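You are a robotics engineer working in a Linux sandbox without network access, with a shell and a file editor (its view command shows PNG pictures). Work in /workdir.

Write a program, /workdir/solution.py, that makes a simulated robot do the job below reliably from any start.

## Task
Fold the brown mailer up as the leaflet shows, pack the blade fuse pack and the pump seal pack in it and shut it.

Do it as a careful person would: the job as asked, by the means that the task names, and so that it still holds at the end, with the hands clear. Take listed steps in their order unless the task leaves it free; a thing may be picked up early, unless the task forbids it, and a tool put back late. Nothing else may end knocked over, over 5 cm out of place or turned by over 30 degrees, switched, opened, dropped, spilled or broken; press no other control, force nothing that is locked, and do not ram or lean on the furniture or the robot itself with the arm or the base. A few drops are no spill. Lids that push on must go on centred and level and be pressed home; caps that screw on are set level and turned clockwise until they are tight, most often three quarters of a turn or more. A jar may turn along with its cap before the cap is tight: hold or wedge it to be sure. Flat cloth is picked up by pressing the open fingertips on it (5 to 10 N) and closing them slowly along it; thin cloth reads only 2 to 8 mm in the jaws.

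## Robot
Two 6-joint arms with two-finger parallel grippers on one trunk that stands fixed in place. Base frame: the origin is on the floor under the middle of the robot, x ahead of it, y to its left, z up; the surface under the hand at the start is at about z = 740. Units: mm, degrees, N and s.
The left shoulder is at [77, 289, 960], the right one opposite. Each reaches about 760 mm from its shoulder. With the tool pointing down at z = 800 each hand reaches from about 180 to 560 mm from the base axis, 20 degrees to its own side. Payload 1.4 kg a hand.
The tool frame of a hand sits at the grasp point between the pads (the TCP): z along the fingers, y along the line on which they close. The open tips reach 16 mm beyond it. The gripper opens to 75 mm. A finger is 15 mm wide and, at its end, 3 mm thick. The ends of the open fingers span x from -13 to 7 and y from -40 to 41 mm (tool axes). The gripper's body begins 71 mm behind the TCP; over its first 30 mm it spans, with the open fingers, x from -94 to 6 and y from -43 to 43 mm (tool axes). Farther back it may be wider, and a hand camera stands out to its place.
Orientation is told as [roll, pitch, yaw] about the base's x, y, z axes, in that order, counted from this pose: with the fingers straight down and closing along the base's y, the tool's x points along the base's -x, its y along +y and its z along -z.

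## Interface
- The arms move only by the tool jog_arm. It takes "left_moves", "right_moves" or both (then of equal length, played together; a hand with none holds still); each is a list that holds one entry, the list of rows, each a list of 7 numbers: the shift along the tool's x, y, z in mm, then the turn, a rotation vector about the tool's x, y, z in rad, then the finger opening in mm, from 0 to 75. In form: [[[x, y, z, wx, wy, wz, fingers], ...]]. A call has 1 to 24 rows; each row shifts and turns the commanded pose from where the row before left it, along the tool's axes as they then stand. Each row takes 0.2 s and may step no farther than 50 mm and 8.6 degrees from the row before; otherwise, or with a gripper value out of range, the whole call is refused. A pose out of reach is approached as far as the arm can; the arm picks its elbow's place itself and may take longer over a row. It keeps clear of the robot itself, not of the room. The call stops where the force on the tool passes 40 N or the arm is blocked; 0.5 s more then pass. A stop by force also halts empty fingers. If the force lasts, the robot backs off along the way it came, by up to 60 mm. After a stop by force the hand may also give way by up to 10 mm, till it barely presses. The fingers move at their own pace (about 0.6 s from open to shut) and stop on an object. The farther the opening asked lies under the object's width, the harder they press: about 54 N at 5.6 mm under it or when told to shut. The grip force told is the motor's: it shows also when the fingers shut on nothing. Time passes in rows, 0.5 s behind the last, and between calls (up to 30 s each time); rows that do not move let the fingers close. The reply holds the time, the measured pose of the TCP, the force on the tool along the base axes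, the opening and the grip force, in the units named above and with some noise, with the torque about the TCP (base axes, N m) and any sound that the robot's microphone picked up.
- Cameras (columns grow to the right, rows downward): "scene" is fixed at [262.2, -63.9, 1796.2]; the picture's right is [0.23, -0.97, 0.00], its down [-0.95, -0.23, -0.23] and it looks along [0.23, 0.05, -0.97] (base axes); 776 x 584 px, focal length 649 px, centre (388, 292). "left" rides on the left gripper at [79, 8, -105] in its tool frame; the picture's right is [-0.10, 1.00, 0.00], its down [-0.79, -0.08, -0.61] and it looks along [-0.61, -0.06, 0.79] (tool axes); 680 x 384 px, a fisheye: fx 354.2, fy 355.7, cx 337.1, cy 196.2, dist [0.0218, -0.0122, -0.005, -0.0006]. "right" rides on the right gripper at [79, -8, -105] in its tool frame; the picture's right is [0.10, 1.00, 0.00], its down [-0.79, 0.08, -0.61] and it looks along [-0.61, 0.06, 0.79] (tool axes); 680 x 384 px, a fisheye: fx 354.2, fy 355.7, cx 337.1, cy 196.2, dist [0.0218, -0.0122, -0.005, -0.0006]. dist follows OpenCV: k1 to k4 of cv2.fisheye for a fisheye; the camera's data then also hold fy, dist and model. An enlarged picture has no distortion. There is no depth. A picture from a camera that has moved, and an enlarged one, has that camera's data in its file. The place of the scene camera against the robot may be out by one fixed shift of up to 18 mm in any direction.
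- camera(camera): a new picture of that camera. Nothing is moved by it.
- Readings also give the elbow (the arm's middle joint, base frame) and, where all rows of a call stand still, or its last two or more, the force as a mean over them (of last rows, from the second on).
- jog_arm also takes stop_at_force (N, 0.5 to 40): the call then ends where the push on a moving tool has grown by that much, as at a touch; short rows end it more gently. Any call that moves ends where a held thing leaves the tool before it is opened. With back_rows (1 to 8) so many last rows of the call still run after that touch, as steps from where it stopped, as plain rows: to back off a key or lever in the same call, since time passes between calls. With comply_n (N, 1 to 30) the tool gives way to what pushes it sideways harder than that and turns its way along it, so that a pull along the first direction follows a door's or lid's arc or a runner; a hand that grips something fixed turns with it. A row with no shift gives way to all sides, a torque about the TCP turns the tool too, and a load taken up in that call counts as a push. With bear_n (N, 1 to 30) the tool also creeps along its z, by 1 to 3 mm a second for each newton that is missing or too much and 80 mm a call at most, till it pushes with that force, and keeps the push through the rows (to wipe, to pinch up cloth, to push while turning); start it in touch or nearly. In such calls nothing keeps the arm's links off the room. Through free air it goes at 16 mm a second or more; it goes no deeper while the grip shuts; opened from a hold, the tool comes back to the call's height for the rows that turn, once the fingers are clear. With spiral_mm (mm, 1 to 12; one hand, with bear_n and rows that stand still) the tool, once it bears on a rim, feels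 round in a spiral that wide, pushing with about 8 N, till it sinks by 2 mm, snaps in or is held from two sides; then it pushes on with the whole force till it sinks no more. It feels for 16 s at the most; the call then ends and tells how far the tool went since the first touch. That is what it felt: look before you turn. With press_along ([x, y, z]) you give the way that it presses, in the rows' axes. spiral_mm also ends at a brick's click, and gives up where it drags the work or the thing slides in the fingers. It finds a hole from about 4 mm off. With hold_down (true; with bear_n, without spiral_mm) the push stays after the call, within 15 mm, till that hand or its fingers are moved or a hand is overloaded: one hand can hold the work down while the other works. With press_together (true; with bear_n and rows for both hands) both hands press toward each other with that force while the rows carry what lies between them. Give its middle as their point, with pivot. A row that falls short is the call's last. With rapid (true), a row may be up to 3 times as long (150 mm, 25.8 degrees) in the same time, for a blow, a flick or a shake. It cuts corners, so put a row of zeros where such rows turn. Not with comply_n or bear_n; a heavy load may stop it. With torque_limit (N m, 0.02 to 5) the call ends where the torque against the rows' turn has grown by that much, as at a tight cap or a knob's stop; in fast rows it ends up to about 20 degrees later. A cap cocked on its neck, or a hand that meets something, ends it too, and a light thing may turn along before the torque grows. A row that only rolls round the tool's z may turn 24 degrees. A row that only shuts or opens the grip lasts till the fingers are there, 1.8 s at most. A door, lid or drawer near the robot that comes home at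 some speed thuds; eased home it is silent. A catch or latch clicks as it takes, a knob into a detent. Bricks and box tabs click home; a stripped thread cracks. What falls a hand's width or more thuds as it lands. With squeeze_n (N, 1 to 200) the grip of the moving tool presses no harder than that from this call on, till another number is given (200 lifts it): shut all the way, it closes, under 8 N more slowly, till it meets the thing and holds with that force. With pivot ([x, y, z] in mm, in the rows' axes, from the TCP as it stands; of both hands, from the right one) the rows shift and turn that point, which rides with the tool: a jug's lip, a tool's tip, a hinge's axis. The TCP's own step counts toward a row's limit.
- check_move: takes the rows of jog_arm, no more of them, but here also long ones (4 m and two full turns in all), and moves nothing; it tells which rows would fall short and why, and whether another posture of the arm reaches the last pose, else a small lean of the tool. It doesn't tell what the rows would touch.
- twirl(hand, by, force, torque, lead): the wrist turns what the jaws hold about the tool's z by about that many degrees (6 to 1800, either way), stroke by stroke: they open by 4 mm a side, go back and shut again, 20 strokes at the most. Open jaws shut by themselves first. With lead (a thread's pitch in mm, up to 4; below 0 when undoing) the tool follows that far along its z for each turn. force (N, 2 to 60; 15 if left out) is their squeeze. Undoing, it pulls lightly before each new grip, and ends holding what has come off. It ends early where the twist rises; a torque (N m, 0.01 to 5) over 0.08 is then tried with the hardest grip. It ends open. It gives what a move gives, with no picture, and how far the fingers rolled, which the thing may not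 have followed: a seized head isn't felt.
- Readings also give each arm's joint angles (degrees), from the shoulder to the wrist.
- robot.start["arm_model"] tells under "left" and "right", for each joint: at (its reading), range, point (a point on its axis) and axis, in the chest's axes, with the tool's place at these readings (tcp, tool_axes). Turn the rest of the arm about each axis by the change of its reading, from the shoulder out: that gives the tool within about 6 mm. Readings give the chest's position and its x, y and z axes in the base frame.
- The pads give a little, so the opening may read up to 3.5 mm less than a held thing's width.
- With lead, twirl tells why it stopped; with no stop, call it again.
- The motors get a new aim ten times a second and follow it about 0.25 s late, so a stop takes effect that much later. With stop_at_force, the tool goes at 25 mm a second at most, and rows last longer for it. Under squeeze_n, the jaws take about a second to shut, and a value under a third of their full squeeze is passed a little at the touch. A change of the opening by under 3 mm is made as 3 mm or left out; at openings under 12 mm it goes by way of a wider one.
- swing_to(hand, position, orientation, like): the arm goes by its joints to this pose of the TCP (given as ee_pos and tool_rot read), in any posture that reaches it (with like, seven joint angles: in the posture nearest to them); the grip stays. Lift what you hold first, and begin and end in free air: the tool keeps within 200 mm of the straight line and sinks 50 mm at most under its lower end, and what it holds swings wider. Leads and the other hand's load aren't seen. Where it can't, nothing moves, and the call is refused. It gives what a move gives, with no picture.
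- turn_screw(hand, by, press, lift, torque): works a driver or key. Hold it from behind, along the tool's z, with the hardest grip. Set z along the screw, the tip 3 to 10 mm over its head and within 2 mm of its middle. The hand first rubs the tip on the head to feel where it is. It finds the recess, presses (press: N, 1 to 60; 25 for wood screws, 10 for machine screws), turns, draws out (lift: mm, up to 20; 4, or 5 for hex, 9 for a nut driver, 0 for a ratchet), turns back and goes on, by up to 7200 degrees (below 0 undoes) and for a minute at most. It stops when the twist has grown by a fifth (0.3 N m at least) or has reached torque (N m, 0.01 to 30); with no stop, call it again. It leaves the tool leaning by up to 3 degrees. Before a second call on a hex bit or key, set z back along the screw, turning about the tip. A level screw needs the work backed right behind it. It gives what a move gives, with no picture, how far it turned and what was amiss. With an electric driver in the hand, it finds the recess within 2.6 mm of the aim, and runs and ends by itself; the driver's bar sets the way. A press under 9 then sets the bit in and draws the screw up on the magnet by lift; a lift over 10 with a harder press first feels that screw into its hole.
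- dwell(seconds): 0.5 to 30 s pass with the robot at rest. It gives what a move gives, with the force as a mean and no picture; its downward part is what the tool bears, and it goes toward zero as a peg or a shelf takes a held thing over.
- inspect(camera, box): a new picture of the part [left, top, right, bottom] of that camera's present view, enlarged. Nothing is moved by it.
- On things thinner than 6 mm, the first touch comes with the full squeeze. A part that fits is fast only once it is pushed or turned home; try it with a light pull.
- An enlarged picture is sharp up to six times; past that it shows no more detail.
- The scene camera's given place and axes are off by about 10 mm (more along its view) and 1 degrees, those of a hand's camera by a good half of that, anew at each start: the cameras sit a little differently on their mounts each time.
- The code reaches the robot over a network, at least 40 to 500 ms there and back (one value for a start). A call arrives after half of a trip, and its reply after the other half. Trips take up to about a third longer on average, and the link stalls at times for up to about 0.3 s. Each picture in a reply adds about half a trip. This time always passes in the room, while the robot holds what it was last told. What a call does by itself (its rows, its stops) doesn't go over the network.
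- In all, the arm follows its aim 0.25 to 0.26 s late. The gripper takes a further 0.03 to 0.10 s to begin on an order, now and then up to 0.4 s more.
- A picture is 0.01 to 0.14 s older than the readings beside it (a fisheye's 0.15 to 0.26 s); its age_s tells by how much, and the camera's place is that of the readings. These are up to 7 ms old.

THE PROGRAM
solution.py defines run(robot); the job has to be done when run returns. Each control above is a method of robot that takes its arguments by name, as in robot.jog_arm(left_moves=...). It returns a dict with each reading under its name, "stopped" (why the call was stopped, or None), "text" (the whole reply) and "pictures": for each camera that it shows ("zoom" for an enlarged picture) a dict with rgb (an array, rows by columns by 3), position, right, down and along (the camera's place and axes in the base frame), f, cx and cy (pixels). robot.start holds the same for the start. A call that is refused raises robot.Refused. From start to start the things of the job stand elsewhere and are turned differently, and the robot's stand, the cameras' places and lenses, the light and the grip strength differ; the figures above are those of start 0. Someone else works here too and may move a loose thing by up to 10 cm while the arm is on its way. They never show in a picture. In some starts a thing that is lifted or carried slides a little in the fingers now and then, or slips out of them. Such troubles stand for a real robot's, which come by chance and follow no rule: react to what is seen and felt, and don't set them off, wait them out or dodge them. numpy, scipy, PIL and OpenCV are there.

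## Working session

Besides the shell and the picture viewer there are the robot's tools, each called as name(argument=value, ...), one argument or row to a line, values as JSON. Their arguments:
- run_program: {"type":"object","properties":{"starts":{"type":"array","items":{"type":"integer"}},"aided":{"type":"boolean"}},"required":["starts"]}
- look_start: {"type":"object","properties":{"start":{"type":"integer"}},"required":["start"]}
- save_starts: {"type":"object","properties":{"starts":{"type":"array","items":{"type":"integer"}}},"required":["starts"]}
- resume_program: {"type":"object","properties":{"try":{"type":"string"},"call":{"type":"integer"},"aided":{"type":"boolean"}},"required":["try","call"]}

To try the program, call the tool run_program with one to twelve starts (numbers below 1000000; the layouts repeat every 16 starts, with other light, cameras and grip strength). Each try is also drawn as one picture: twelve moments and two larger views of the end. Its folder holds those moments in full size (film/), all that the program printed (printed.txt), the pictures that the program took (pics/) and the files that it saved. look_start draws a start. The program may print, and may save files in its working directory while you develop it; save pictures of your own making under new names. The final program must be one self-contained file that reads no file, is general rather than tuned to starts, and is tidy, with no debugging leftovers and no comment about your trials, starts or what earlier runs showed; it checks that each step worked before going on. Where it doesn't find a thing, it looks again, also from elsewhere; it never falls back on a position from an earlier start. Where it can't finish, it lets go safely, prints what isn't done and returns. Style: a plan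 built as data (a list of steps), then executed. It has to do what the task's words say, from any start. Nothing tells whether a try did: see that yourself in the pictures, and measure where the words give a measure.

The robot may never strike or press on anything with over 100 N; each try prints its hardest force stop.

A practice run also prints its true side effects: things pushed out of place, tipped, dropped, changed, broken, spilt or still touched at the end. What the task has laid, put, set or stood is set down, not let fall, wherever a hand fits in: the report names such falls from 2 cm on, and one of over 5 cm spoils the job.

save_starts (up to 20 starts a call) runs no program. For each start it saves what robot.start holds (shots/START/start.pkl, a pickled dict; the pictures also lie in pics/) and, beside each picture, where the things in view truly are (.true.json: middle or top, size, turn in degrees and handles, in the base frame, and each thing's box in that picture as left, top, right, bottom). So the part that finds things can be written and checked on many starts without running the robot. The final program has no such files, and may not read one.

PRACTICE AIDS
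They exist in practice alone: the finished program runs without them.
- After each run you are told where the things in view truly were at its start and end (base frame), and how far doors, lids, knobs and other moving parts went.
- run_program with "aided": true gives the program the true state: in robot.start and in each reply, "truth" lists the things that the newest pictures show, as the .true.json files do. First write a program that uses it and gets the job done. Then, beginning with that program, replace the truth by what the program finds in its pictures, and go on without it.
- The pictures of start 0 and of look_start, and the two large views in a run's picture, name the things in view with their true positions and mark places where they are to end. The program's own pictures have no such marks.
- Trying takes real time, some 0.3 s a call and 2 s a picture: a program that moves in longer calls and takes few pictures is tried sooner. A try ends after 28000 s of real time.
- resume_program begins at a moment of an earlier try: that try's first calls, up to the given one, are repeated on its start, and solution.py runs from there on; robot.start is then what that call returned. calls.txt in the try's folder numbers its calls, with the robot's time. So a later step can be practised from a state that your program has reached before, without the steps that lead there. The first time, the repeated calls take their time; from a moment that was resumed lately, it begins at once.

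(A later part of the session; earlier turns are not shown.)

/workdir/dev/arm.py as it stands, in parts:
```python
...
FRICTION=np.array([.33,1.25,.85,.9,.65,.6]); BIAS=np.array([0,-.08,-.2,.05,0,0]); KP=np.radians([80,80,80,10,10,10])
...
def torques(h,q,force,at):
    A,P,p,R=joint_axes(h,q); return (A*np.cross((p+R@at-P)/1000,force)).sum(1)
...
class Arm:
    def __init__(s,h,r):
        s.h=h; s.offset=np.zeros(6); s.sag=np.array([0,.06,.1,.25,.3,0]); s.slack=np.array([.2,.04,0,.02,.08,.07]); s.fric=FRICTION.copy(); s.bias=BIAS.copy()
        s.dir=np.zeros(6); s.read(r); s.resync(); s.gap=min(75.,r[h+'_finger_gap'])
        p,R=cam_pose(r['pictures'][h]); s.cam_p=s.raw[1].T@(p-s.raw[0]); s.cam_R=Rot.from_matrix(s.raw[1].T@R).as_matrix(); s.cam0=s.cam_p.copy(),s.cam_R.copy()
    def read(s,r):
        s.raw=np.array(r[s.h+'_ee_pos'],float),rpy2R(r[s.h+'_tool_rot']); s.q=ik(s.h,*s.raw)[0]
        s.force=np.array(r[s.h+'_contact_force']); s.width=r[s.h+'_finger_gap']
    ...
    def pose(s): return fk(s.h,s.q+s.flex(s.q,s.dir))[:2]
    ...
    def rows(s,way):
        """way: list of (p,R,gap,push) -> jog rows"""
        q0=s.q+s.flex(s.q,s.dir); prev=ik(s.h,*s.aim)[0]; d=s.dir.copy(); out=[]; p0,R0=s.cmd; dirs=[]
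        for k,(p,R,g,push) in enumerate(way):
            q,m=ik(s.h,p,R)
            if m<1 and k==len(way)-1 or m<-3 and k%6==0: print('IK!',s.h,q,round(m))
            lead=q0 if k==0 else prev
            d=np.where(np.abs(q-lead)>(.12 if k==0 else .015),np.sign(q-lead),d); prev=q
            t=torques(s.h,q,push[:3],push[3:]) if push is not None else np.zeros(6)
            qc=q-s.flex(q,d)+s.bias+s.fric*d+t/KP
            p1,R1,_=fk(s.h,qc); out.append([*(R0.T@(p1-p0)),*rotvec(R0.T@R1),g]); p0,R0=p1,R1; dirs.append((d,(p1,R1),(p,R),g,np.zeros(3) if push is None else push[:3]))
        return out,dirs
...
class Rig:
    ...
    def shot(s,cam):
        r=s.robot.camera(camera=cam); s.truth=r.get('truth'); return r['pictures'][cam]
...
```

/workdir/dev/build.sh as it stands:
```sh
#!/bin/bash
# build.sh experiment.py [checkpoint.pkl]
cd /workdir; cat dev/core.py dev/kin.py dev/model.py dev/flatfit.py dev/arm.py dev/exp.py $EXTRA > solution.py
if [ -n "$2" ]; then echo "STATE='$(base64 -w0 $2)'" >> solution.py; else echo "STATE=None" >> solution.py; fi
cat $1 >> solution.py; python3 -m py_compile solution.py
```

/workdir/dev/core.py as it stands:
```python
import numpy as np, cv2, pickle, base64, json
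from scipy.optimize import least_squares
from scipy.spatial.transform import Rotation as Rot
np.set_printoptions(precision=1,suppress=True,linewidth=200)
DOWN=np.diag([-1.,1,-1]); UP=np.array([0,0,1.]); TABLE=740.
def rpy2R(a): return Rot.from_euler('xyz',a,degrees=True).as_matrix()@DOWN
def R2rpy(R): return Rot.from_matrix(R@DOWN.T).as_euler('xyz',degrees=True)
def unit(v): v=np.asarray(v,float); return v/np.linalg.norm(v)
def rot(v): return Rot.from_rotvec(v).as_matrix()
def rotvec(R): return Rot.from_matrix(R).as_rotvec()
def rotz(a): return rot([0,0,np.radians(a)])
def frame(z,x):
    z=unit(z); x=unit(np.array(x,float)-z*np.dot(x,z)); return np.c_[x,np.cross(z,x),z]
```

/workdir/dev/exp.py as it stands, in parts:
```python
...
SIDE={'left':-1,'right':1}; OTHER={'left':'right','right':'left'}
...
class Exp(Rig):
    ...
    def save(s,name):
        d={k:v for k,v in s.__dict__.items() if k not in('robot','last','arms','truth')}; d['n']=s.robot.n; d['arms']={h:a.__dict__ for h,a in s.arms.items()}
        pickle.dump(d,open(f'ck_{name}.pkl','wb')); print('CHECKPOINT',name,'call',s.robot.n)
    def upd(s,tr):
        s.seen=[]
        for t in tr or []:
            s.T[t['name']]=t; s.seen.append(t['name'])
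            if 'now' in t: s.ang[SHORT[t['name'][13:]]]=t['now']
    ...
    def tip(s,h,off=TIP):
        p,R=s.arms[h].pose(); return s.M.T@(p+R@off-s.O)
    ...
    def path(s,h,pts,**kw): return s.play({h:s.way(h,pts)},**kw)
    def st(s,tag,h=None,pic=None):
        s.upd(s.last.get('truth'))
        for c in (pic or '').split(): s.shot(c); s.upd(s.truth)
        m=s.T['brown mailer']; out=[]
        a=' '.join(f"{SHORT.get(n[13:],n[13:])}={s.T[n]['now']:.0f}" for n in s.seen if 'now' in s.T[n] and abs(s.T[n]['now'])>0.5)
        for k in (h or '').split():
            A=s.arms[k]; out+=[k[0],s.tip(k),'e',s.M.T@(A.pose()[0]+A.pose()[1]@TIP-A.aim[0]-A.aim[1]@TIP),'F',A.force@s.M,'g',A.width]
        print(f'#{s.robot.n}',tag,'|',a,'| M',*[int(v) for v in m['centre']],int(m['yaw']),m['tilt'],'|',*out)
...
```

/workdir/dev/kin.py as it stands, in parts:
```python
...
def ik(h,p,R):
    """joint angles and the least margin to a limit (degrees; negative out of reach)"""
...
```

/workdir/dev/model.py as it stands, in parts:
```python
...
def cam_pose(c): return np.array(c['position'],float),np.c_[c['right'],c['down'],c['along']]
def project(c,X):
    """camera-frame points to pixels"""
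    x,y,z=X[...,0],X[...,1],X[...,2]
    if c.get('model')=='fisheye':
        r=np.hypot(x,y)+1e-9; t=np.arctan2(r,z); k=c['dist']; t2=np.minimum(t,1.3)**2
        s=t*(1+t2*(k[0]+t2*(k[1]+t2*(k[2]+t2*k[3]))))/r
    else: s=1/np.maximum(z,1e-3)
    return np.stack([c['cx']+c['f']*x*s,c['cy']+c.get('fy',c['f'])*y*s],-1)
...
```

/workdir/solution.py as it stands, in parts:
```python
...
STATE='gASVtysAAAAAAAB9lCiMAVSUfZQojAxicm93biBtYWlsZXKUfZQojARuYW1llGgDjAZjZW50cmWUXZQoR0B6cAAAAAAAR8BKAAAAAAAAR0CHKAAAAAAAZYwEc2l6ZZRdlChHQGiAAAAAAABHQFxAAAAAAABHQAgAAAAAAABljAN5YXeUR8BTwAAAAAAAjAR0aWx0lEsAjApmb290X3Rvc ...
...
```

```bash
cd /workdir; grep "^F 13" runs/018_start12/printed.txt; sed -i "s/if m<1 and k==len(way)-1 or m<-3 and k%6==0: print/if m<-1 and k==len(way)-1: print/" dev/arm.py
cat > dev/e11.py <<'E'
def run(robot):
    A=Exp(robot,STATE); o='left'; h='right'
    A.to(o,[-20,10,50],[.55,0,-1],[0,-1,0],g=0); A.to(o,[-20,10,8],step=15); A.to(o,[-20,10,0],step=3,push=[0,0,-18])
    F=([75,-56.5,0],[0,-1,0],63,[1,0,0]); E=([95,-80,0],[1,0,0],52.6,[0,-1,0]); I=([168,0,0],[1,0,0],61.7,[0,-1,0])
    for c,out,L,x,tilt,P,n in((*F,2,3,'F'),(*F,2,6,'F'),(*F,-8,4,'F'),(*E,2,3,'eFR'),(*I,2,3,'iR'),(*I,13,3,'iR')):
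        c=np.array(c,float); out=np.array(out,float); t=np.radians(tilt); z=-UP*np.cos(t)-out*np.sin(t); R=frame(z,x); off=np.array([1,(30 if tilt>0 else 10)*np.sign(R[:,1]@out),16]); log=[]
        def to(r,w,**k):
            A.to(h,c+out*r+UP*w,z,x,off=off,**k); A.upd(A.last.get('truth')); p=A.tip(h,off)-c; log.append(f'({p@out:.1f},{p[2]:.1f}|{A.ang.get(n,0):.1f})')
        g=2*abs(off[1])
        to(L+4,50,g=g); to(L+4,8,step=10); to(L+4,-1,step=2); w0=A.tip(h,off)[2]; A.shot(h); log=log[2:]
        for f in(2,4,6): to(L,w0,step=2,push=-out*f-UP*4)
        L=(A.tip(h,off)-c)@out; A.robot.inspect(camera=h,box=[280,110,480,220])
        for w,N in((0,1.5),(0,0),(1,0),(2,0),(4,0),(7,0),(12,0),(20,0)):
            r=np.arcsin(w/L); to(L*np.cos(r),w0+w,step=1.5,push=-P*(out*np.cos(r)+UP*np.sin(r))-UP*N)
        to(L+10,60); print(n,tilt,P,*log)
E
dev/build.sh dev/e11.py runs/010_start12/ck_cal.pkl
```

```text
F 13 (68.8,2.6|0.0) (57.8,6.4|-0.0) (54.6,5.6|-0.0) (54.3,5.6|-0.0) (48.9,5.8|-0.0) (49.1,5.7|-0.0) (49.1,5.7|-0.0) (49.1,5.8|-0.0) (37.7,13.5|-0.0) (32.6,16.3|0.0) (31.5,20.9|0.0) (29.8,27.3|0.0) (62.4,61.4|0.0)
```

resume_program(
  try="010_start12",
  call=25,
  aided=true,
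)

```text
start 12: the program ran to its end; ended at 173 s after 105 calls; force stops 0; side effects: spares box is still touched; picture: runs/019_start12/film.png
truly, at the start (base frame, mm): brown mailer middle [423.0, -52.0, 741.0], turned -79.0 degrees; blade fuse pack middle [403.0, 315.0, 749.0], turned -10.0 degrees; brown mailer inside top [427.0, -51.0, 743.0], turned -79.0 degrees; pump seal pack middle [416.0, -358.0, 749.0], turned -89.0 degrees; brown mailer right front ear middle [360.0, -186.0, 741.0], turned to -0.0 degrees (shut 90.0, open 0.0); brown mailer left front ear middle [316.0, 50.0, 741.0], turned to -0.0 degrees (shut 90.0, open 0.0); brown mailer left wall top middle [393.0, 110.0, 741.0], turned to 0.0 degrees (shut 90.0, open 0.0); brown mailer left outer wall middle [399.0, 76.0, 741.0], turned to -0.0 degrees (shut 90.0, open 0.0); brown mailer left inner wall middle [386.0, 144.0, 741.0], turned to 0.0 degrees (shut 90.0, open 0.0); brown mailer right outer wall middle [447.0, -180.0, 741.0], turned to -0.0 degrees (shut 90.0, open 0.0); brown mailer right wall top middle [454.0, -214.0, 741.0], turned to 0.0 degrees (shut 90.0, open 0.0); brown mailer front wall middle [337.0, -68.0, 741.0], turned to 0.0 degrees (shut 90.0, open 0.0); brown mailer right inner wall middle [460.0, -248.0, 741.0], turned to 0.0 degrees (shut 90.0, open 0.0); brown mailer left back ear middle [486.0, 82.0, 741.0], turned to 0.0 degrees (shut 90.0, open 0.0); brown mailer right back ear middle [531.0, -154.0, 741.0], turned to 0.0 degrees (shut 90.0, open 0.0); brown mailer back wall middle [510.0, -35.0, 741.0], turned to -0.0 degrees (shut 90.0, open 0.0)
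truly, at the end (base frame, mm): brown mailer middle [424.0, -52.0, 741.0], turned -79.0 degrees; blade fuse pack middle [403.0, 315.0, 749.0], turned -10.0 degrees; brown mailer inside top [428.0, -51.0, 743.0], turned -79.0 degrees; pump seal pack middle [416.0, -358.0, 749.0], turned -89.0 degrees; brown mailer right inner wall middle [463.0, -248.0, 742.0], turned to 0.6 degrees (shut 90.0, open 0.0); brown mailer back wall middle [511.0, -35.0, 741.0], turned to 0.0 degrees (shut 90.0, open 0.0); brown mailer right wall top middle [456.0, -214.0, 742.0], turned to 0.4 degrees (shut 90.0, open 0.0); brown mailer left outer wall middle [399.0, 75.0, 742.0], turned to 0.0 degrees (shut 90.0, open 0.0); brown mailer front wall middle [338.0, -69.0, 742.0], turned to 0.0 degrees (shut 90.0, open 0.0); brown mailer right outer wall middle [449.0, -180.0, 742.0], turned to 0.1 degrees (shut 90.0, open 0.0); brown mailer left back ear middle [486.0, 82.0, 742.0], turned to 0.0 degrees (shut 90.0, open 0.0); brown mailer left front ear middle [316.0, 49.0, 742.0], turned to 0.0 degrees (shut 90.0, open 0.0); brown mailer left wall top middle [393.0, 110.0, 742.0], turned to -0.0 degrees (shut 90.0, open 0.0); brown mailer right front ear middle [362.0, -187.0, 743.0], turned to 4.0 degrees (shut 90.0, open 0.0); brown mailer right back ear middle [533.0, -153.0, 742.0], turned to 0.0 degrees (shut 90.0, open 0.0); brown mailer lid middle [596.0, -19.0, 742.0], turned to -0.0 degrees (shut 90.0, open 0.0)
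truly, parts that move: brown mailer right front ear turns from 90 (shut) to 0 (open) degrees: -0 at the start, -0 to 20.8 on the way, 4 at the end; brown mailer left front ear turns from 90 (shut) to 0 (open) degrees: -0 at the start, -0 to -0 on the way, 0 at the end; brown mailer left wall top turns from 90 (shut) to 0 (open) degrees: 0 at the start, 0 to 0 on the way, -0 at the end; brown mailer left outer wall turns from 90 (shut) to 0 (open) degrees: -0 at the start, -0 to -0 on the way, 0 at the end; brown mailer left inner wall turns from 90 (shut) to 0 (open) degrees: 0 at the start, 0 to 0 on the way, -0 at the end; brown mailer right outer wall turns from 90 (shut) to 0 (open) degrees: -0 at the start, -0 to 3.9 on the way, 0.1 at the end; brown mailer right wall top turns from 90 (shut) to 0 (open) degrees: 0 at the start, 0 to 3.8 on the way, 0.4 at the end; brown mailer front wall turns from 90 (shut) to 0 (open) degrees: 0 at the start, 0 to 6.8 on the way, 0 at the end
F 2 3 (68.2,2.8|0.0) (47.9,6.7|-0.0) (44.0,5.3|-0.0) (43.2,5.2|-0.0) (42.7,5.2|-0.0) (43.0,5.1|-0.0) (42.9,5.1|-0.0) (43.1,5.2|-0.0) (24.1,10.9|-0.0) (20.3,12.6|0.0) (19.7,16.4|0.0) (18.5,23.7|0.0) (53.2,60.4|0.0)
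F 2 6 (69.5,3.1|0.0) (60.3,4.9|0.1) (59.8,2.5|0.2) (59.5,2.5|0.1) (58.6,3.1|0.6) (58.3,3.5|0.7) (58.5,3.6|0.8) (58.4,3.7|0.8) (57.9,5.6|2.5) (57.6,7.5|4.1) (57.5,10.5|6.8) (11.8,31.7|-0.0) (70.4,60.6|0.0)
F -8 4 (69.5,7.8|-0.0) (48.3,9.5|0.0) (44.4,6.5|-0.0) (43.7,6.7|-0.0) (13.8,7.7|0.0) (16.9,7.5|0.0) (17.5,7.7|0.0) (18.0,7.7|0.0) (13.9,13.5|0.0) (10.9,17.0|0.0) (10.2,20.7|0.0) (13.1,24.9|0.0) (55.1,58.8|0.0)
eFR 2 3 (56.7,2.3|0.0) (51.4,2.1|0.1) (50.5,1.8|-0.0) (49.8,2.1|0.0) (50.4,2.8|0.7) (50.8,3.0|0.8) (51.0,3.4|0.9) (50.9,3.6|1.0) (50.7,6.7|4.8) (50.8,8.8|6.7) (50.1,12.0|10.5) (47.7,20.9|20.8) (55.7,60.3|4.0)
iR 2 3 (65.0,1.3|0.0) (60.3,2.4|0.0) (59.3,0.8|0.1) (58.7,0.7|0.1) (59.6,1.1|0.3) (59.6,2.1|0.6) (59.7,2.2|0.6) (59.6,2.7|0.6) (59.6,3.2|0.6) (59.9,4.9|0.6) (59.6,9.6|0.8) (58.6,18.3|3.4) (65.4,61.1|0.6)
iR 13 3 (65.7,1.1|0.6) (63.3,1.4|0.6) (60.1,1.2|0.6) (58.5,1.4|0.6) (59.5,1.5|0.6) (60.0,1.7|0.6) (59.9,1.9|0.6) (60.3,2.0|0.6) (59.8,3.5|0.6) (59.7,4.4|0.6) (59.8,8.9|0.8) (59.0,15.8|2.9) (68.2,59.9|0.6)
```

```bash
cd /workdir; cat > dev/e11.py <<'E'
def run(robot):
    A=Exp(robot,STATE)
    for h in('right','left'):
      o=OTHER[h]; sd=SIDE[h]; m=np.array([sd,1,1])
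      A.to(o,[-30*sd,10,50],[.55*sd,0,-1],[0,-1,0],g=0); A.to(o,[-30*sd,10,8],step=15); A.to(o,[-30*sd,10,0],step=3,push=[0,0,-20])
      F=([75,-56.5,0],[0,-1,0],63,[1,0,0])
      for c,out,L,x,tilt,P,step,n in((*F,3,3,2,'F'),(*F,3,3,5,'F'),(*F,10,3,3,'F'),(*F,3,2,3,'F'),(*F,3,5,3,'F')):
        c=np.array(c,float)*m; out=np.array(out,float)*m; x=x*m; t=np.radians(tilt); z=-UP*np.cos(t)-out*np.sin(t); R=frame(z,x); off=np.array([1,30*np.sign(R[:,1]@out),16]); log=[]
        def W(r,w,**k): return dict(tip=c+out*r+UP*w,z=z,x=x,off=off,**k)
        def go(*pts):
            A.path(h,pts); A.upd(A.last.get('truth')); p=A.tip(h,off)-c; log.append(f'({p@out:.1f},{p[2]:.1f}|{A.ang.get(n,0):.1f})'); return p@out,p[2]
        go(W(L+3,50,g=60)); A.shot(h); log=[]; r,w0=go(W(L+3,8,step=10),W(L+3,-1,step=2))
        for f in(3,5,7):
            r,w=go(W(L,w0-3,step=2,push=-out*f))
            if r<L-.5: break
        a=A.arms[h]; a.aim=a.pose()
        arc=lambda a: W(r*np.cos(a),w+r*np.sin(a),step=step,push=-P*(out*np.cos(a)+UP*np.sin(a)))
        go(*[arc(a) for a in np.radians([3,7,12])]); go(*[arc(a) for a in np.radians([17,22])])
        go(W(L+10,30,step=10),W(L+10,45),W(L-15,45),W(L-15,2,step=8,push=-UP*3),W(L-15,40,push=None)); print(h,n,tilt,P,step,*log)
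      A.to(h,[100*sd,-60,90]); A.to(o,[-60*sd,10,90])
E
dev/build.sh dev/e11.py runs/010_start12/ck_cal.pkl
```

```text
(no output)
```

resume_program(
  try="010_start12",
  call=25,
  aided=true,
)

```text
start 12: the program ran to its end; ended at 201 s after 82 calls; force stops 0; side effects: none; picture: runs/020_start12/film.png
truly, at the start (base frame, mm): brown mailer middle [423.0, -52.0, 741.0], turned -79.0 degrees; blade fuse pack middle [403.0, 315.0, 749.0], turned -10.0 degrees; brown mailer inside top [427.0, -51.0, 743.0], turned -79.0 degrees; pump seal pack middle [416.0, -358.0, 749.0], turned -89.0 degrees; brown mailer right front ear middle [360.0, -186.0, 741.0], turned to -0.0 degrees (shut 90.0, open 0.0); brown mailer left front ear middle [316.0, 50.0, 741.0], turned to -0.0 degrees (shut 90.0, open 0.0); brown mailer left wall top middle [393.0, 110.0, 741.0], turned to 0.0 degrees (shut 90.0, open 0.0); brown mailer left outer wall middle [399.0, 76.0, 741.0], turned to -0.0 degrees (shut 90.0, open 0.0); brown mailer left inner wall middle [386.0, 144.0, 741.0], turned to 0.0 degrees (shut 90.0, open 0.0); brown mailer right outer wall middle [447.0, -180.0, 741.0], turned to -0.0 degrees (shut 90.0, open 0.0); brown mailer right wall top middle [454.0, -214.0, 741.0], turned to 0.0 degrees (shut 90.0, open 0.0); brown mailer front wall middle [337.0, -68.0, 741.0], turned to 0.0 degrees (shut 90.0, open 0.0); brown mailer right inner wall middle [460.0, -248.0, 741.0], turned to 0.0 degrees (shut 90.0, open 0.0); brown mailer left back ear middle [486.0, 82.0, 741.0], turned to 0.0 degrees (shut 90.0, open 0.0); brown mailer right back ear middle [531.0, -154.0, 741.0], turned to 0.0 degrees (shut 90.0, open 0.0); brown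 mailer back wall middle [510.0, -35.0, 741.0], turned to -0.0 degrees (shut 90.0, open 0.0)
truly, at the end (base frame, mm): brown mailer middle [416.0, -45.0, 742.0], turned -79.0 degrees; blade fuse pack middle [403.0, 315.0, 749.0], turned -10.0 degrees; brown mailer inside top [420.0, -44.0, 743.0], turned -79.0 degrees; pump seal pack middle [416.0, -358.0, 749.0], turned -89.0 degrees; brown mailer left front ear middle [309.0, 57.0, 742.0], turned to 0.0 degrees (shut 90.0, open 0.0); brown mailer right outer wall middle [440.0, -173.0, 742.0], turned to 0.0 degrees (shut 90.0, open 0.0); brown mailer left outer wall middle [392.0, 83.0, 741.0], turned to -0.0 degrees (shut 90.0, open 0.0); brown mailer right back ear middle [523.0, -147.0, 742.0], turned to 0.0 degrees (shut 90.0, open 0.0); brown mailer right wall top middle [446.0, -207.0, 742.0], turned to -0.0 degrees (shut 90.0, open 0.0); brown mailer left wall top middle [386.0, 117.0, 741.0], turned to 0.0 degrees (shut 90.0, open 0.0); brown mailer front wall middle [329.0, -61.0, 742.0], turned to 0.0 degrees (shut 90.0, open 0.0); brown mailer back wall middle [502.0, -29.0, 742.0], turned to 0.0 degrees (shut 90.0, open 0.0); brown mailer right front ear middle [353.0, -179.0, 742.0], turned to 0.0 degrees (shut 90.0, open 0.0); brown mailer left inner wall middle [379.0, 151.0, 742.0], turned to 0.0 degrees (shut 90.0, open 0.0); brown mailer right inner wall middle [452.0, -241.0, 742.0], turned to -0.0 degrees (shut 90.0, open 0.0); brown mailer left back ear middle [479.0, 89.0, 742.0], turned to 0.0 degrees (shut 90.0, open 0.0)
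truly, parts that move: brown mailer right front ear turns from 90 (shut) to 0 (open) degrees: -0 at the start, -0 to -0 on the way, 0 at the end; brown mailer left front ear turns from 90 (shut) to 0 (open) degrees: -0 at the start, -0 to -0 on the way, 0 at the end; brown mailer left wall top turns from 90 (shut) to 0 (open) degrees: 0 at the start, 0 to 0 on the way, 0 at the end; brown mailer left outer wall turns from 90 (shut) to 0 (open) degrees: -0 at the start, -0 to -0 on the way, -0 at the end; brown mailer left inner wall turns from 90 (shut) to 0 (open) degrees: 0 at the start, 0 to 0 on the way, 0 at the end; brown mailer right outer wall turns from 90 (shut) to 0 (open) degrees: -0 at the start, -0 to -0 on the way, 0 at the end; brown mailer right wall top turns from 90 (shut) to 0 (open) degrees: 0 at the start, 0 to 0 on the way, -0 at the end; brown mailer front wall turns from 90 (shut) to 0 (open) degrees: 0 at the start, 0 to 7.5 on the way, 0 at the end
right F 3 3 2 (66.0,2.2|0.0) (59.8,2.5|-0.0) (37.2,19.2|0.7) (35.6,27.1|0.7) (46.9,40.4|0.0)
right F 3 3 5 (66.8,2.4|0.0) (60.0,2.6|-0.0) (37.4,19.1|0.8) (34.5,27.2|0.8) (48.2,40.6|0.0)
right F 10 3 3 (67.2,2.7|0.0) (60.0,2.9|-0.0) (37.7,21.3|0.7) (34.6,28.1|0.7) (46.1,41.5|0.0)
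right F 3 2 3 (66.9,2.0|0.0) (61.0,2.2|0.0) (46.3,16.3|1.1) (42.3,26.1|1.1) (46.6,40.4|0.0)
right F 3 5 3 (66.1,2.3|0.0) (61.2,2.5|0.0) (58.1,11.1|7.5) (20.1,30.3|0.1) (46.7,41.4|0.0)
left F 3 3 2 (66.1,5.3|-0.0) (45.1,9.6|-0.0) (26.6,19.3|0.0) (26.8,22.7|0.0) (48.6,39.0|0.0)
left F 3 3 5 (66.3,5.3|-0.0) (46.7,9.9|-0.0) (27.4,21.2|0.0) (27.3,25.3|0.0) (48.3,40.1|0.0)
left F 10 3 3 (66.8,5.1|-0.0) (48.6,7.2|-0.0) (31.1,18.3|0.0) (30.9,23.3|0.0) (48.8,39.4|0.0)
left F 3 2 3 (67.4,2.7|0.0) (65.7,2.8|0.0) (65.1,2.6|-0.0) (64.3,2.5|-0.0) (59.7,12.6|0.8) (51.0,22.6|0.8) (48.7,38.5|0.0)
left F 3 5 3 (66.9,5.0|-0.0) (46.9,8.6|-0.0) (18.6,19.2|0.0) (18.8,23.1|0.0) (48.5,38.8|0.0)
```

```bash
cd /workdir; cat >> dev/exp.py <<'E'
def felt(A,h,at):
    a=A.arms[h]; q=a.q; J=np.array([torques(h,q,e,at) for e in np.eye(3)]).T; t=KP*(ik(h,*a.cmd)[0]-q-BIAS-FRICTION*a.dir); w=1/(KP*FRICTION)
    return np.linalg.lstsq(J*w[:,None],t*w,rcond=None)[0]@A.M
def hold(A,o,at,z,x=(0,-1,0),N=20):
    at=np.array([*at,0.]); A.path(o,[dict(tip=at+UP*50,z=z,x=x,g=0),dict(tip=at+UP*10,step=15),dict(tip=at,step=3)]); A.to(o,A.tip(o)-UP*2,push=-UP*N)
def unhold(A,o,up=60):
    p=A.tip(o); A.path(o,[dict(tip=p,push=-UP*2),dict(tip=p+UP*8,push=None,step=4),dict(tip=p+UP*up,step=20)])
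E
cat > dev/e11.py <<'E'
def run(robot):
    A=Exp(robot,STATE)
    for h in('right',):
      o=OTHER[h]; sd=SIDE[h]; m=np.array([sd,1,1]); hold(A,o,[-30*sd,10],[.55*sd,0,-1],N=25)
      F=([75,-56.5,0],[0,-1,0],63,[1,0,0])
      for c,out,L,x,tilt,P,step,n in((*F,8,3.5,2,'F'),(*F,8,5.5,2,'F'),(*F,8,8,2,'F')):
        c=np.array(c,float)*m; out=np.array(out,float)*m; x=x*m; t=np.radians(tilt); z=-UP*np.cos(t)-out*np.sin(t); R=frame(z,x); off=np.array([1,30*np.sign(R[:,1]@out),16]); log=[]
        def W(r,w,**k): return dict(tip=c+out*r+UP*w,z=z,x=x,off=off,**k)
        def go(*pts):
            A.path(h,pts); A.upd(A.last.get('truth')); p=A.tip(h,off)-c; log.append(f'({p[0]:.0f},{p@out:.1f},{p[2]:.1f}|{A.ang.get(n,0):.1f}|{felt(A,h,off)[1:]})'); return p@out,p[2]
        go(W(L+3,50,g=60)); A.shot(h); log=[]; r,w0=go(W(L+3,8,step=10),W(L+3,-1,step=2))
        for f in(3,5,7):
            r,w=go(W(L,w0-3,step=2,push=-out*f))
            if r<L-.5: break
        a=A.arms[h]; a.aim=a.pose()
        arc=lambda a: W(r*np.cos(a),w+r*np.sin(a),step=step,push=-P*(out*np.cos(a)+UP*np.sin(a)))
        for b in np.radians([0,2,4,6,8,10,13,16,20,25,30,40]):
            if go(arc(b))[0]<r*np.cos(b)-12: break
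        A.st('end'); go(W(L+10,50,step=10)); print(h,n,tilt,P,step,*log)
        if A.ang['F']>5: break
    A.save('F')
E
dev/build.sh dev/e11.py runs/010_start12/ck_cal.pkl
```

```text
(no output)
```

resume_program(
  try="010_start12",
  call=25,
  aided=true,
)

```text
start 12: the program ran to its end; ended at 109 s after 47 calls; force stops 0; side effects: spares box is still touched; picture: runs/021_start12/film.png
truly, at the start (base frame, mm): brown mailer middle [423.0, -52.0, 741.0], turned -79.0 degrees; blade fuse pack middle [403.0, 315.0, 749.0], turned -10.0 degrees; brown mailer inside top [427.0, -51.0, 743.0], turned -79.0 degrees; pump seal pack middle [416.0, -358.0, 749.0], turned -89.0 degrees; brown mailer right front ear middle [360.0, -186.0, 741.0], turned to -0.0 degrees (shut 90.0, open 0.0); brown mailer left front ear middle [316.0, 50.0, 741.0], turned to -0.0 degrees (shut 90.0, open 0.0); brown mailer left wall top middle [393.0, 110.0, 741.0], turned to 0.0 degrees (shut 90.0, open 0.0); brown mailer left outer wall middle [399.0, 76.0, 741.0], turned to -0.0 degrees (shut 90.0, open 0.0); brown mailer left inner wall middle [386.0, 144.0, 741.0], turned to 0.0 degrees (shut 90.0, open 0.0); brown mailer right outer wall middle [447.0, -180.0, 741.0], turned to -0.0 degrees (shut 90.0, open 0.0); brown mailer right wall top middle [454.0, -214.0, 741.0], turned to 0.0 degrees (shut 90.0, open 0.0); brown mailer front wall middle [337.0, -68.0, 741.0], turned to 0.0 degrees (shut 90.0, open 0.0); brown mailer right inner wall middle [460.0, -248.0, 741.0], turned to 0.0 degrees (shut 90.0, open 0.0); brown mailer left back ear middle [486.0, 82.0, 741.0], turned to 0.0 degrees (shut 90.0, open 0.0); brown mailer right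 back ear middle [531.0, -154.0, 741.0], turned to 0.0 degrees (shut 90.0, open 0.0); brown mailer back wall middle [510.0, -35.0, 741.0], turned to -0.0 degrees (shut 90.0, open 0.0)
truly, at the end (base frame, mm): brown mailer middle [426.0, -52.0, 741.0], turned -78.0 degrees; blade fuse pack middle [403.0, 315.0, 749.0], turned -10.0 degrees; brown mailer inside top [430.0, -51.0, 743.0], turned -78.0 degrees; pump seal pack middle [416.0, -358.0, 749.0], turned -89.0 degrees; brown mailer right front ear middle [366.0, -187.0, 742.0], turned to 0.0 degrees (shut 90.0, open 0.0); brown mailer back wall middle [512.0, -33.0, 741.0], turned to 0.0 degrees (shut 90.0, open 0.0); brown mailer left outer wall middle [399.0, 75.0, 742.0], turned to 0.0 degrees (shut 90.0, open 0.0); brown mailer front wall middle [340.0, -70.0, 741.0], turned to 0.0 degrees (shut 90.0, open 0.0); brown mailer left back ear middle [486.0, 84.0, 742.0], turned to 0.0 degrees (shut 90.0, open 0.0); brown mailer left wall top middle [392.0, 110.0, 742.0], turned to -0.0 degrees (shut 90.0, open 0.0); brown mailer left front ear middle [317.0, 48.0, 742.0], turned to 0.0 degrees (shut 90.0, open 0.0); brown mailer right outer wall middle [453.0, -179.0, 742.0], turned to 0.1 degrees (shut 90.0, open 0.0); brown mailer right wall top middle [460.0, -213.0, 742.0], turned to -0.0 degrees (shut 90.0, open 0.0); brown mailer left inner wall middle [385.0, 143.0, 742.0], turned to -0.0 degrees (shut 90.0, open 0.0); brown mailer lid middle [597.0, -16.0, 741.0], turned to -0.0 degrees (shut 90.0, open 0.0); brown mailer right back ear middle [536.0, -151.0, 742.0], turned to 0.0 degrees (shut 90.0, open 0.0)
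truly, parts that move: brown mailer right front ear turns from 90 (shut) to 0 (open) degrees: -0 at the start, -0 to -0 on the way, 0 at the end; brown mailer left front ear turns from 90 (shut) to 0 (open) degrees: -0 at the start, -0 to -0 on the way, 0 at the end; brown mailer left wall top turns from 90 (shut) to 0 (open) degrees: 0 at the start, 0 to 0 on the way, -0 at the end; brown mailer left outer wall turns from 90 (shut) to 0 (open) degrees: -0 at the start, -0 to -0 on the way, 0 at the end; brown mailer left inner wall turns from 90 (shut) to 0 (open) degrees: 0 at the start, 0 to 0 on the way, -0 at the end; brown mailer right outer wall turns from 90 (shut) to 0 (open) degrees: -0 at the start, -0 to 0.1 on the way, 0.1 at the end; brown mailer right wall top turns from 90 (shut) to 0 (open) degrees: 0 at the start, 0 to 0 on the way, -0 at the end; brown mailer front wall turns from 90 (shut) to 0 (open) degrees: 0 at the start, 0 to 13.3 on the way, 0 at the end
#38 end | F=1 | M 424 -52 741 -79 0 |
right F 8 3.5 2 (1,66.8,2.3|0.0|[ 0.5 -2.3]) (1,65.3,2.7|0.0|[ 3.8 -4.2]) (2,64.7,2.7|0.0|[ 5.8 -4. ]) (1,64.0,2.7|0.0|[ 7.7 -4. ]) (1,59.4,3.4|0.2|[2.7 1. ]) (-0,59.6,4.8|1.6|[2.7 0.5]) (0,59.3,6.0|2.5|[2.7 0.8]) (-1,59.6,8.6|3.2|[ 3.1 -0.9]) (-11,38.9,17.1|1.0|[ 1.3 -1.9]) (-2,70.7,51.3|1.0|[-0.1 -2.1])
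#55 end |  | M 424 -52 741 -79 0 |
right F 8 5.5 2 (-0,67.0,2.4|1.0|[ 0.7 -3.5]) (0,64.2,2.7|1.0|[ 3.9 -3.6]) (0,63.5,2.7|1.0|[ 5.8 -3.3]) (0,62.7,3.0|1.0|[ 7.7 -3.1]) (-0,58.0,3.1|0.9|[5.  0.5]) (-0,57.6,4.0|1.6|[4.7 1.7]) (-1,57.8,5.2|2.6|[4.8 1.3]) (-1,57.7,7.4|4.7|[4.7 1.1]) (-1,57.8,8.6|5.9|[4.5 1.5]) (-1,58.1,9.9|7.0|[4.5 0.8]) (-1,57.4,12.2|9.0|[4.2 2.5]) (-1,57.3,14.3|11.0|[4.2 2.1]) (-0,56.9,16.8|13.3|[3.9 3.3]) (-14,19.9,38.1|-0.0|[ 0.9 -0.5]) (1,72.6,50.2|0.0|[-0.2 -0.6])
#71 end |  | M 426 -52 741 -78 0 |
right F 8 8 2 (-0,67.3,2.4|0.0|[ 0.7 -3.8]) (1,64.5,2.8|0.0|[ 3.8 -5. ]) (-0,58.8,2.6|-0.0|[ 5.1 -2.7]) (-1,56.8,3.2|0.0|[ 8.1 -2.8]) (0,54.4,3.6|0.2|[7.3 0.4]) (1,54.2,4.3|0.8|[7.2 1. ]) (1,53.9,5.1|1.4|[6.9 1.7]) (1,53.9,7.2|3.3|[6.8 1.4]) (1,54.0,8.7|4.4|[6.7 1.1]) (1,53.7,11.2|6.9|[6.6 1.7]) (1,53.2,13.6|9.2|[6.4 2.4]) (1,52.8,14.5|10.0|[5.8 3.8]) (-18,-1.9,41.8|-0.0|[ 1.3 -1.4]) (3,71.9,50.2|0.0|[-0.5 -0.6])
CHECKPOINT F call 72
```

```bash
cd /workdir
cat > /tmp/rect.py <<'E'
exec(open('dev/core.py').read());exec(open('dev/model.py').read())
ims=[]
for k in range(16):
    s=pickle.load(open(f'shots/{k}/start.pkl','rb')); c=s['pictures']['scene']; p,R=cam_pose(c)
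    S=2.6; X,Y=np.meshgrid(np.arange(900,60,-S),np.arange(550,-650,-S),indexing='ij')
    px=project(c,(np.stack([X,Y,X*0+740],-1)-p)@R).astype('f'); o=cv2.remap(c['rgb'][...,::-1],px[...,0],px[...,1],1)
    for x in range(100,900,100):
        r=int((900-x)/S); o[r,::3]=(0,0,255); cv2.putText(o,str(x),(0,r),0,.35,(0,255,255))
    for y in range(-600,550,200): o[::3,int((550-y)/S)]=(0,0,255)
    cv2.putText(o,str(k),(40,20),0,.7,(0,255,0),2); ims.append(o)
cv2.imwrite('/tmp/m.png',np.vstack([np.hstack(ims[i:i+4]) for i in range(0,16,4)]))
E
python3 /tmp/rect.py
```

```text
(no output)
```

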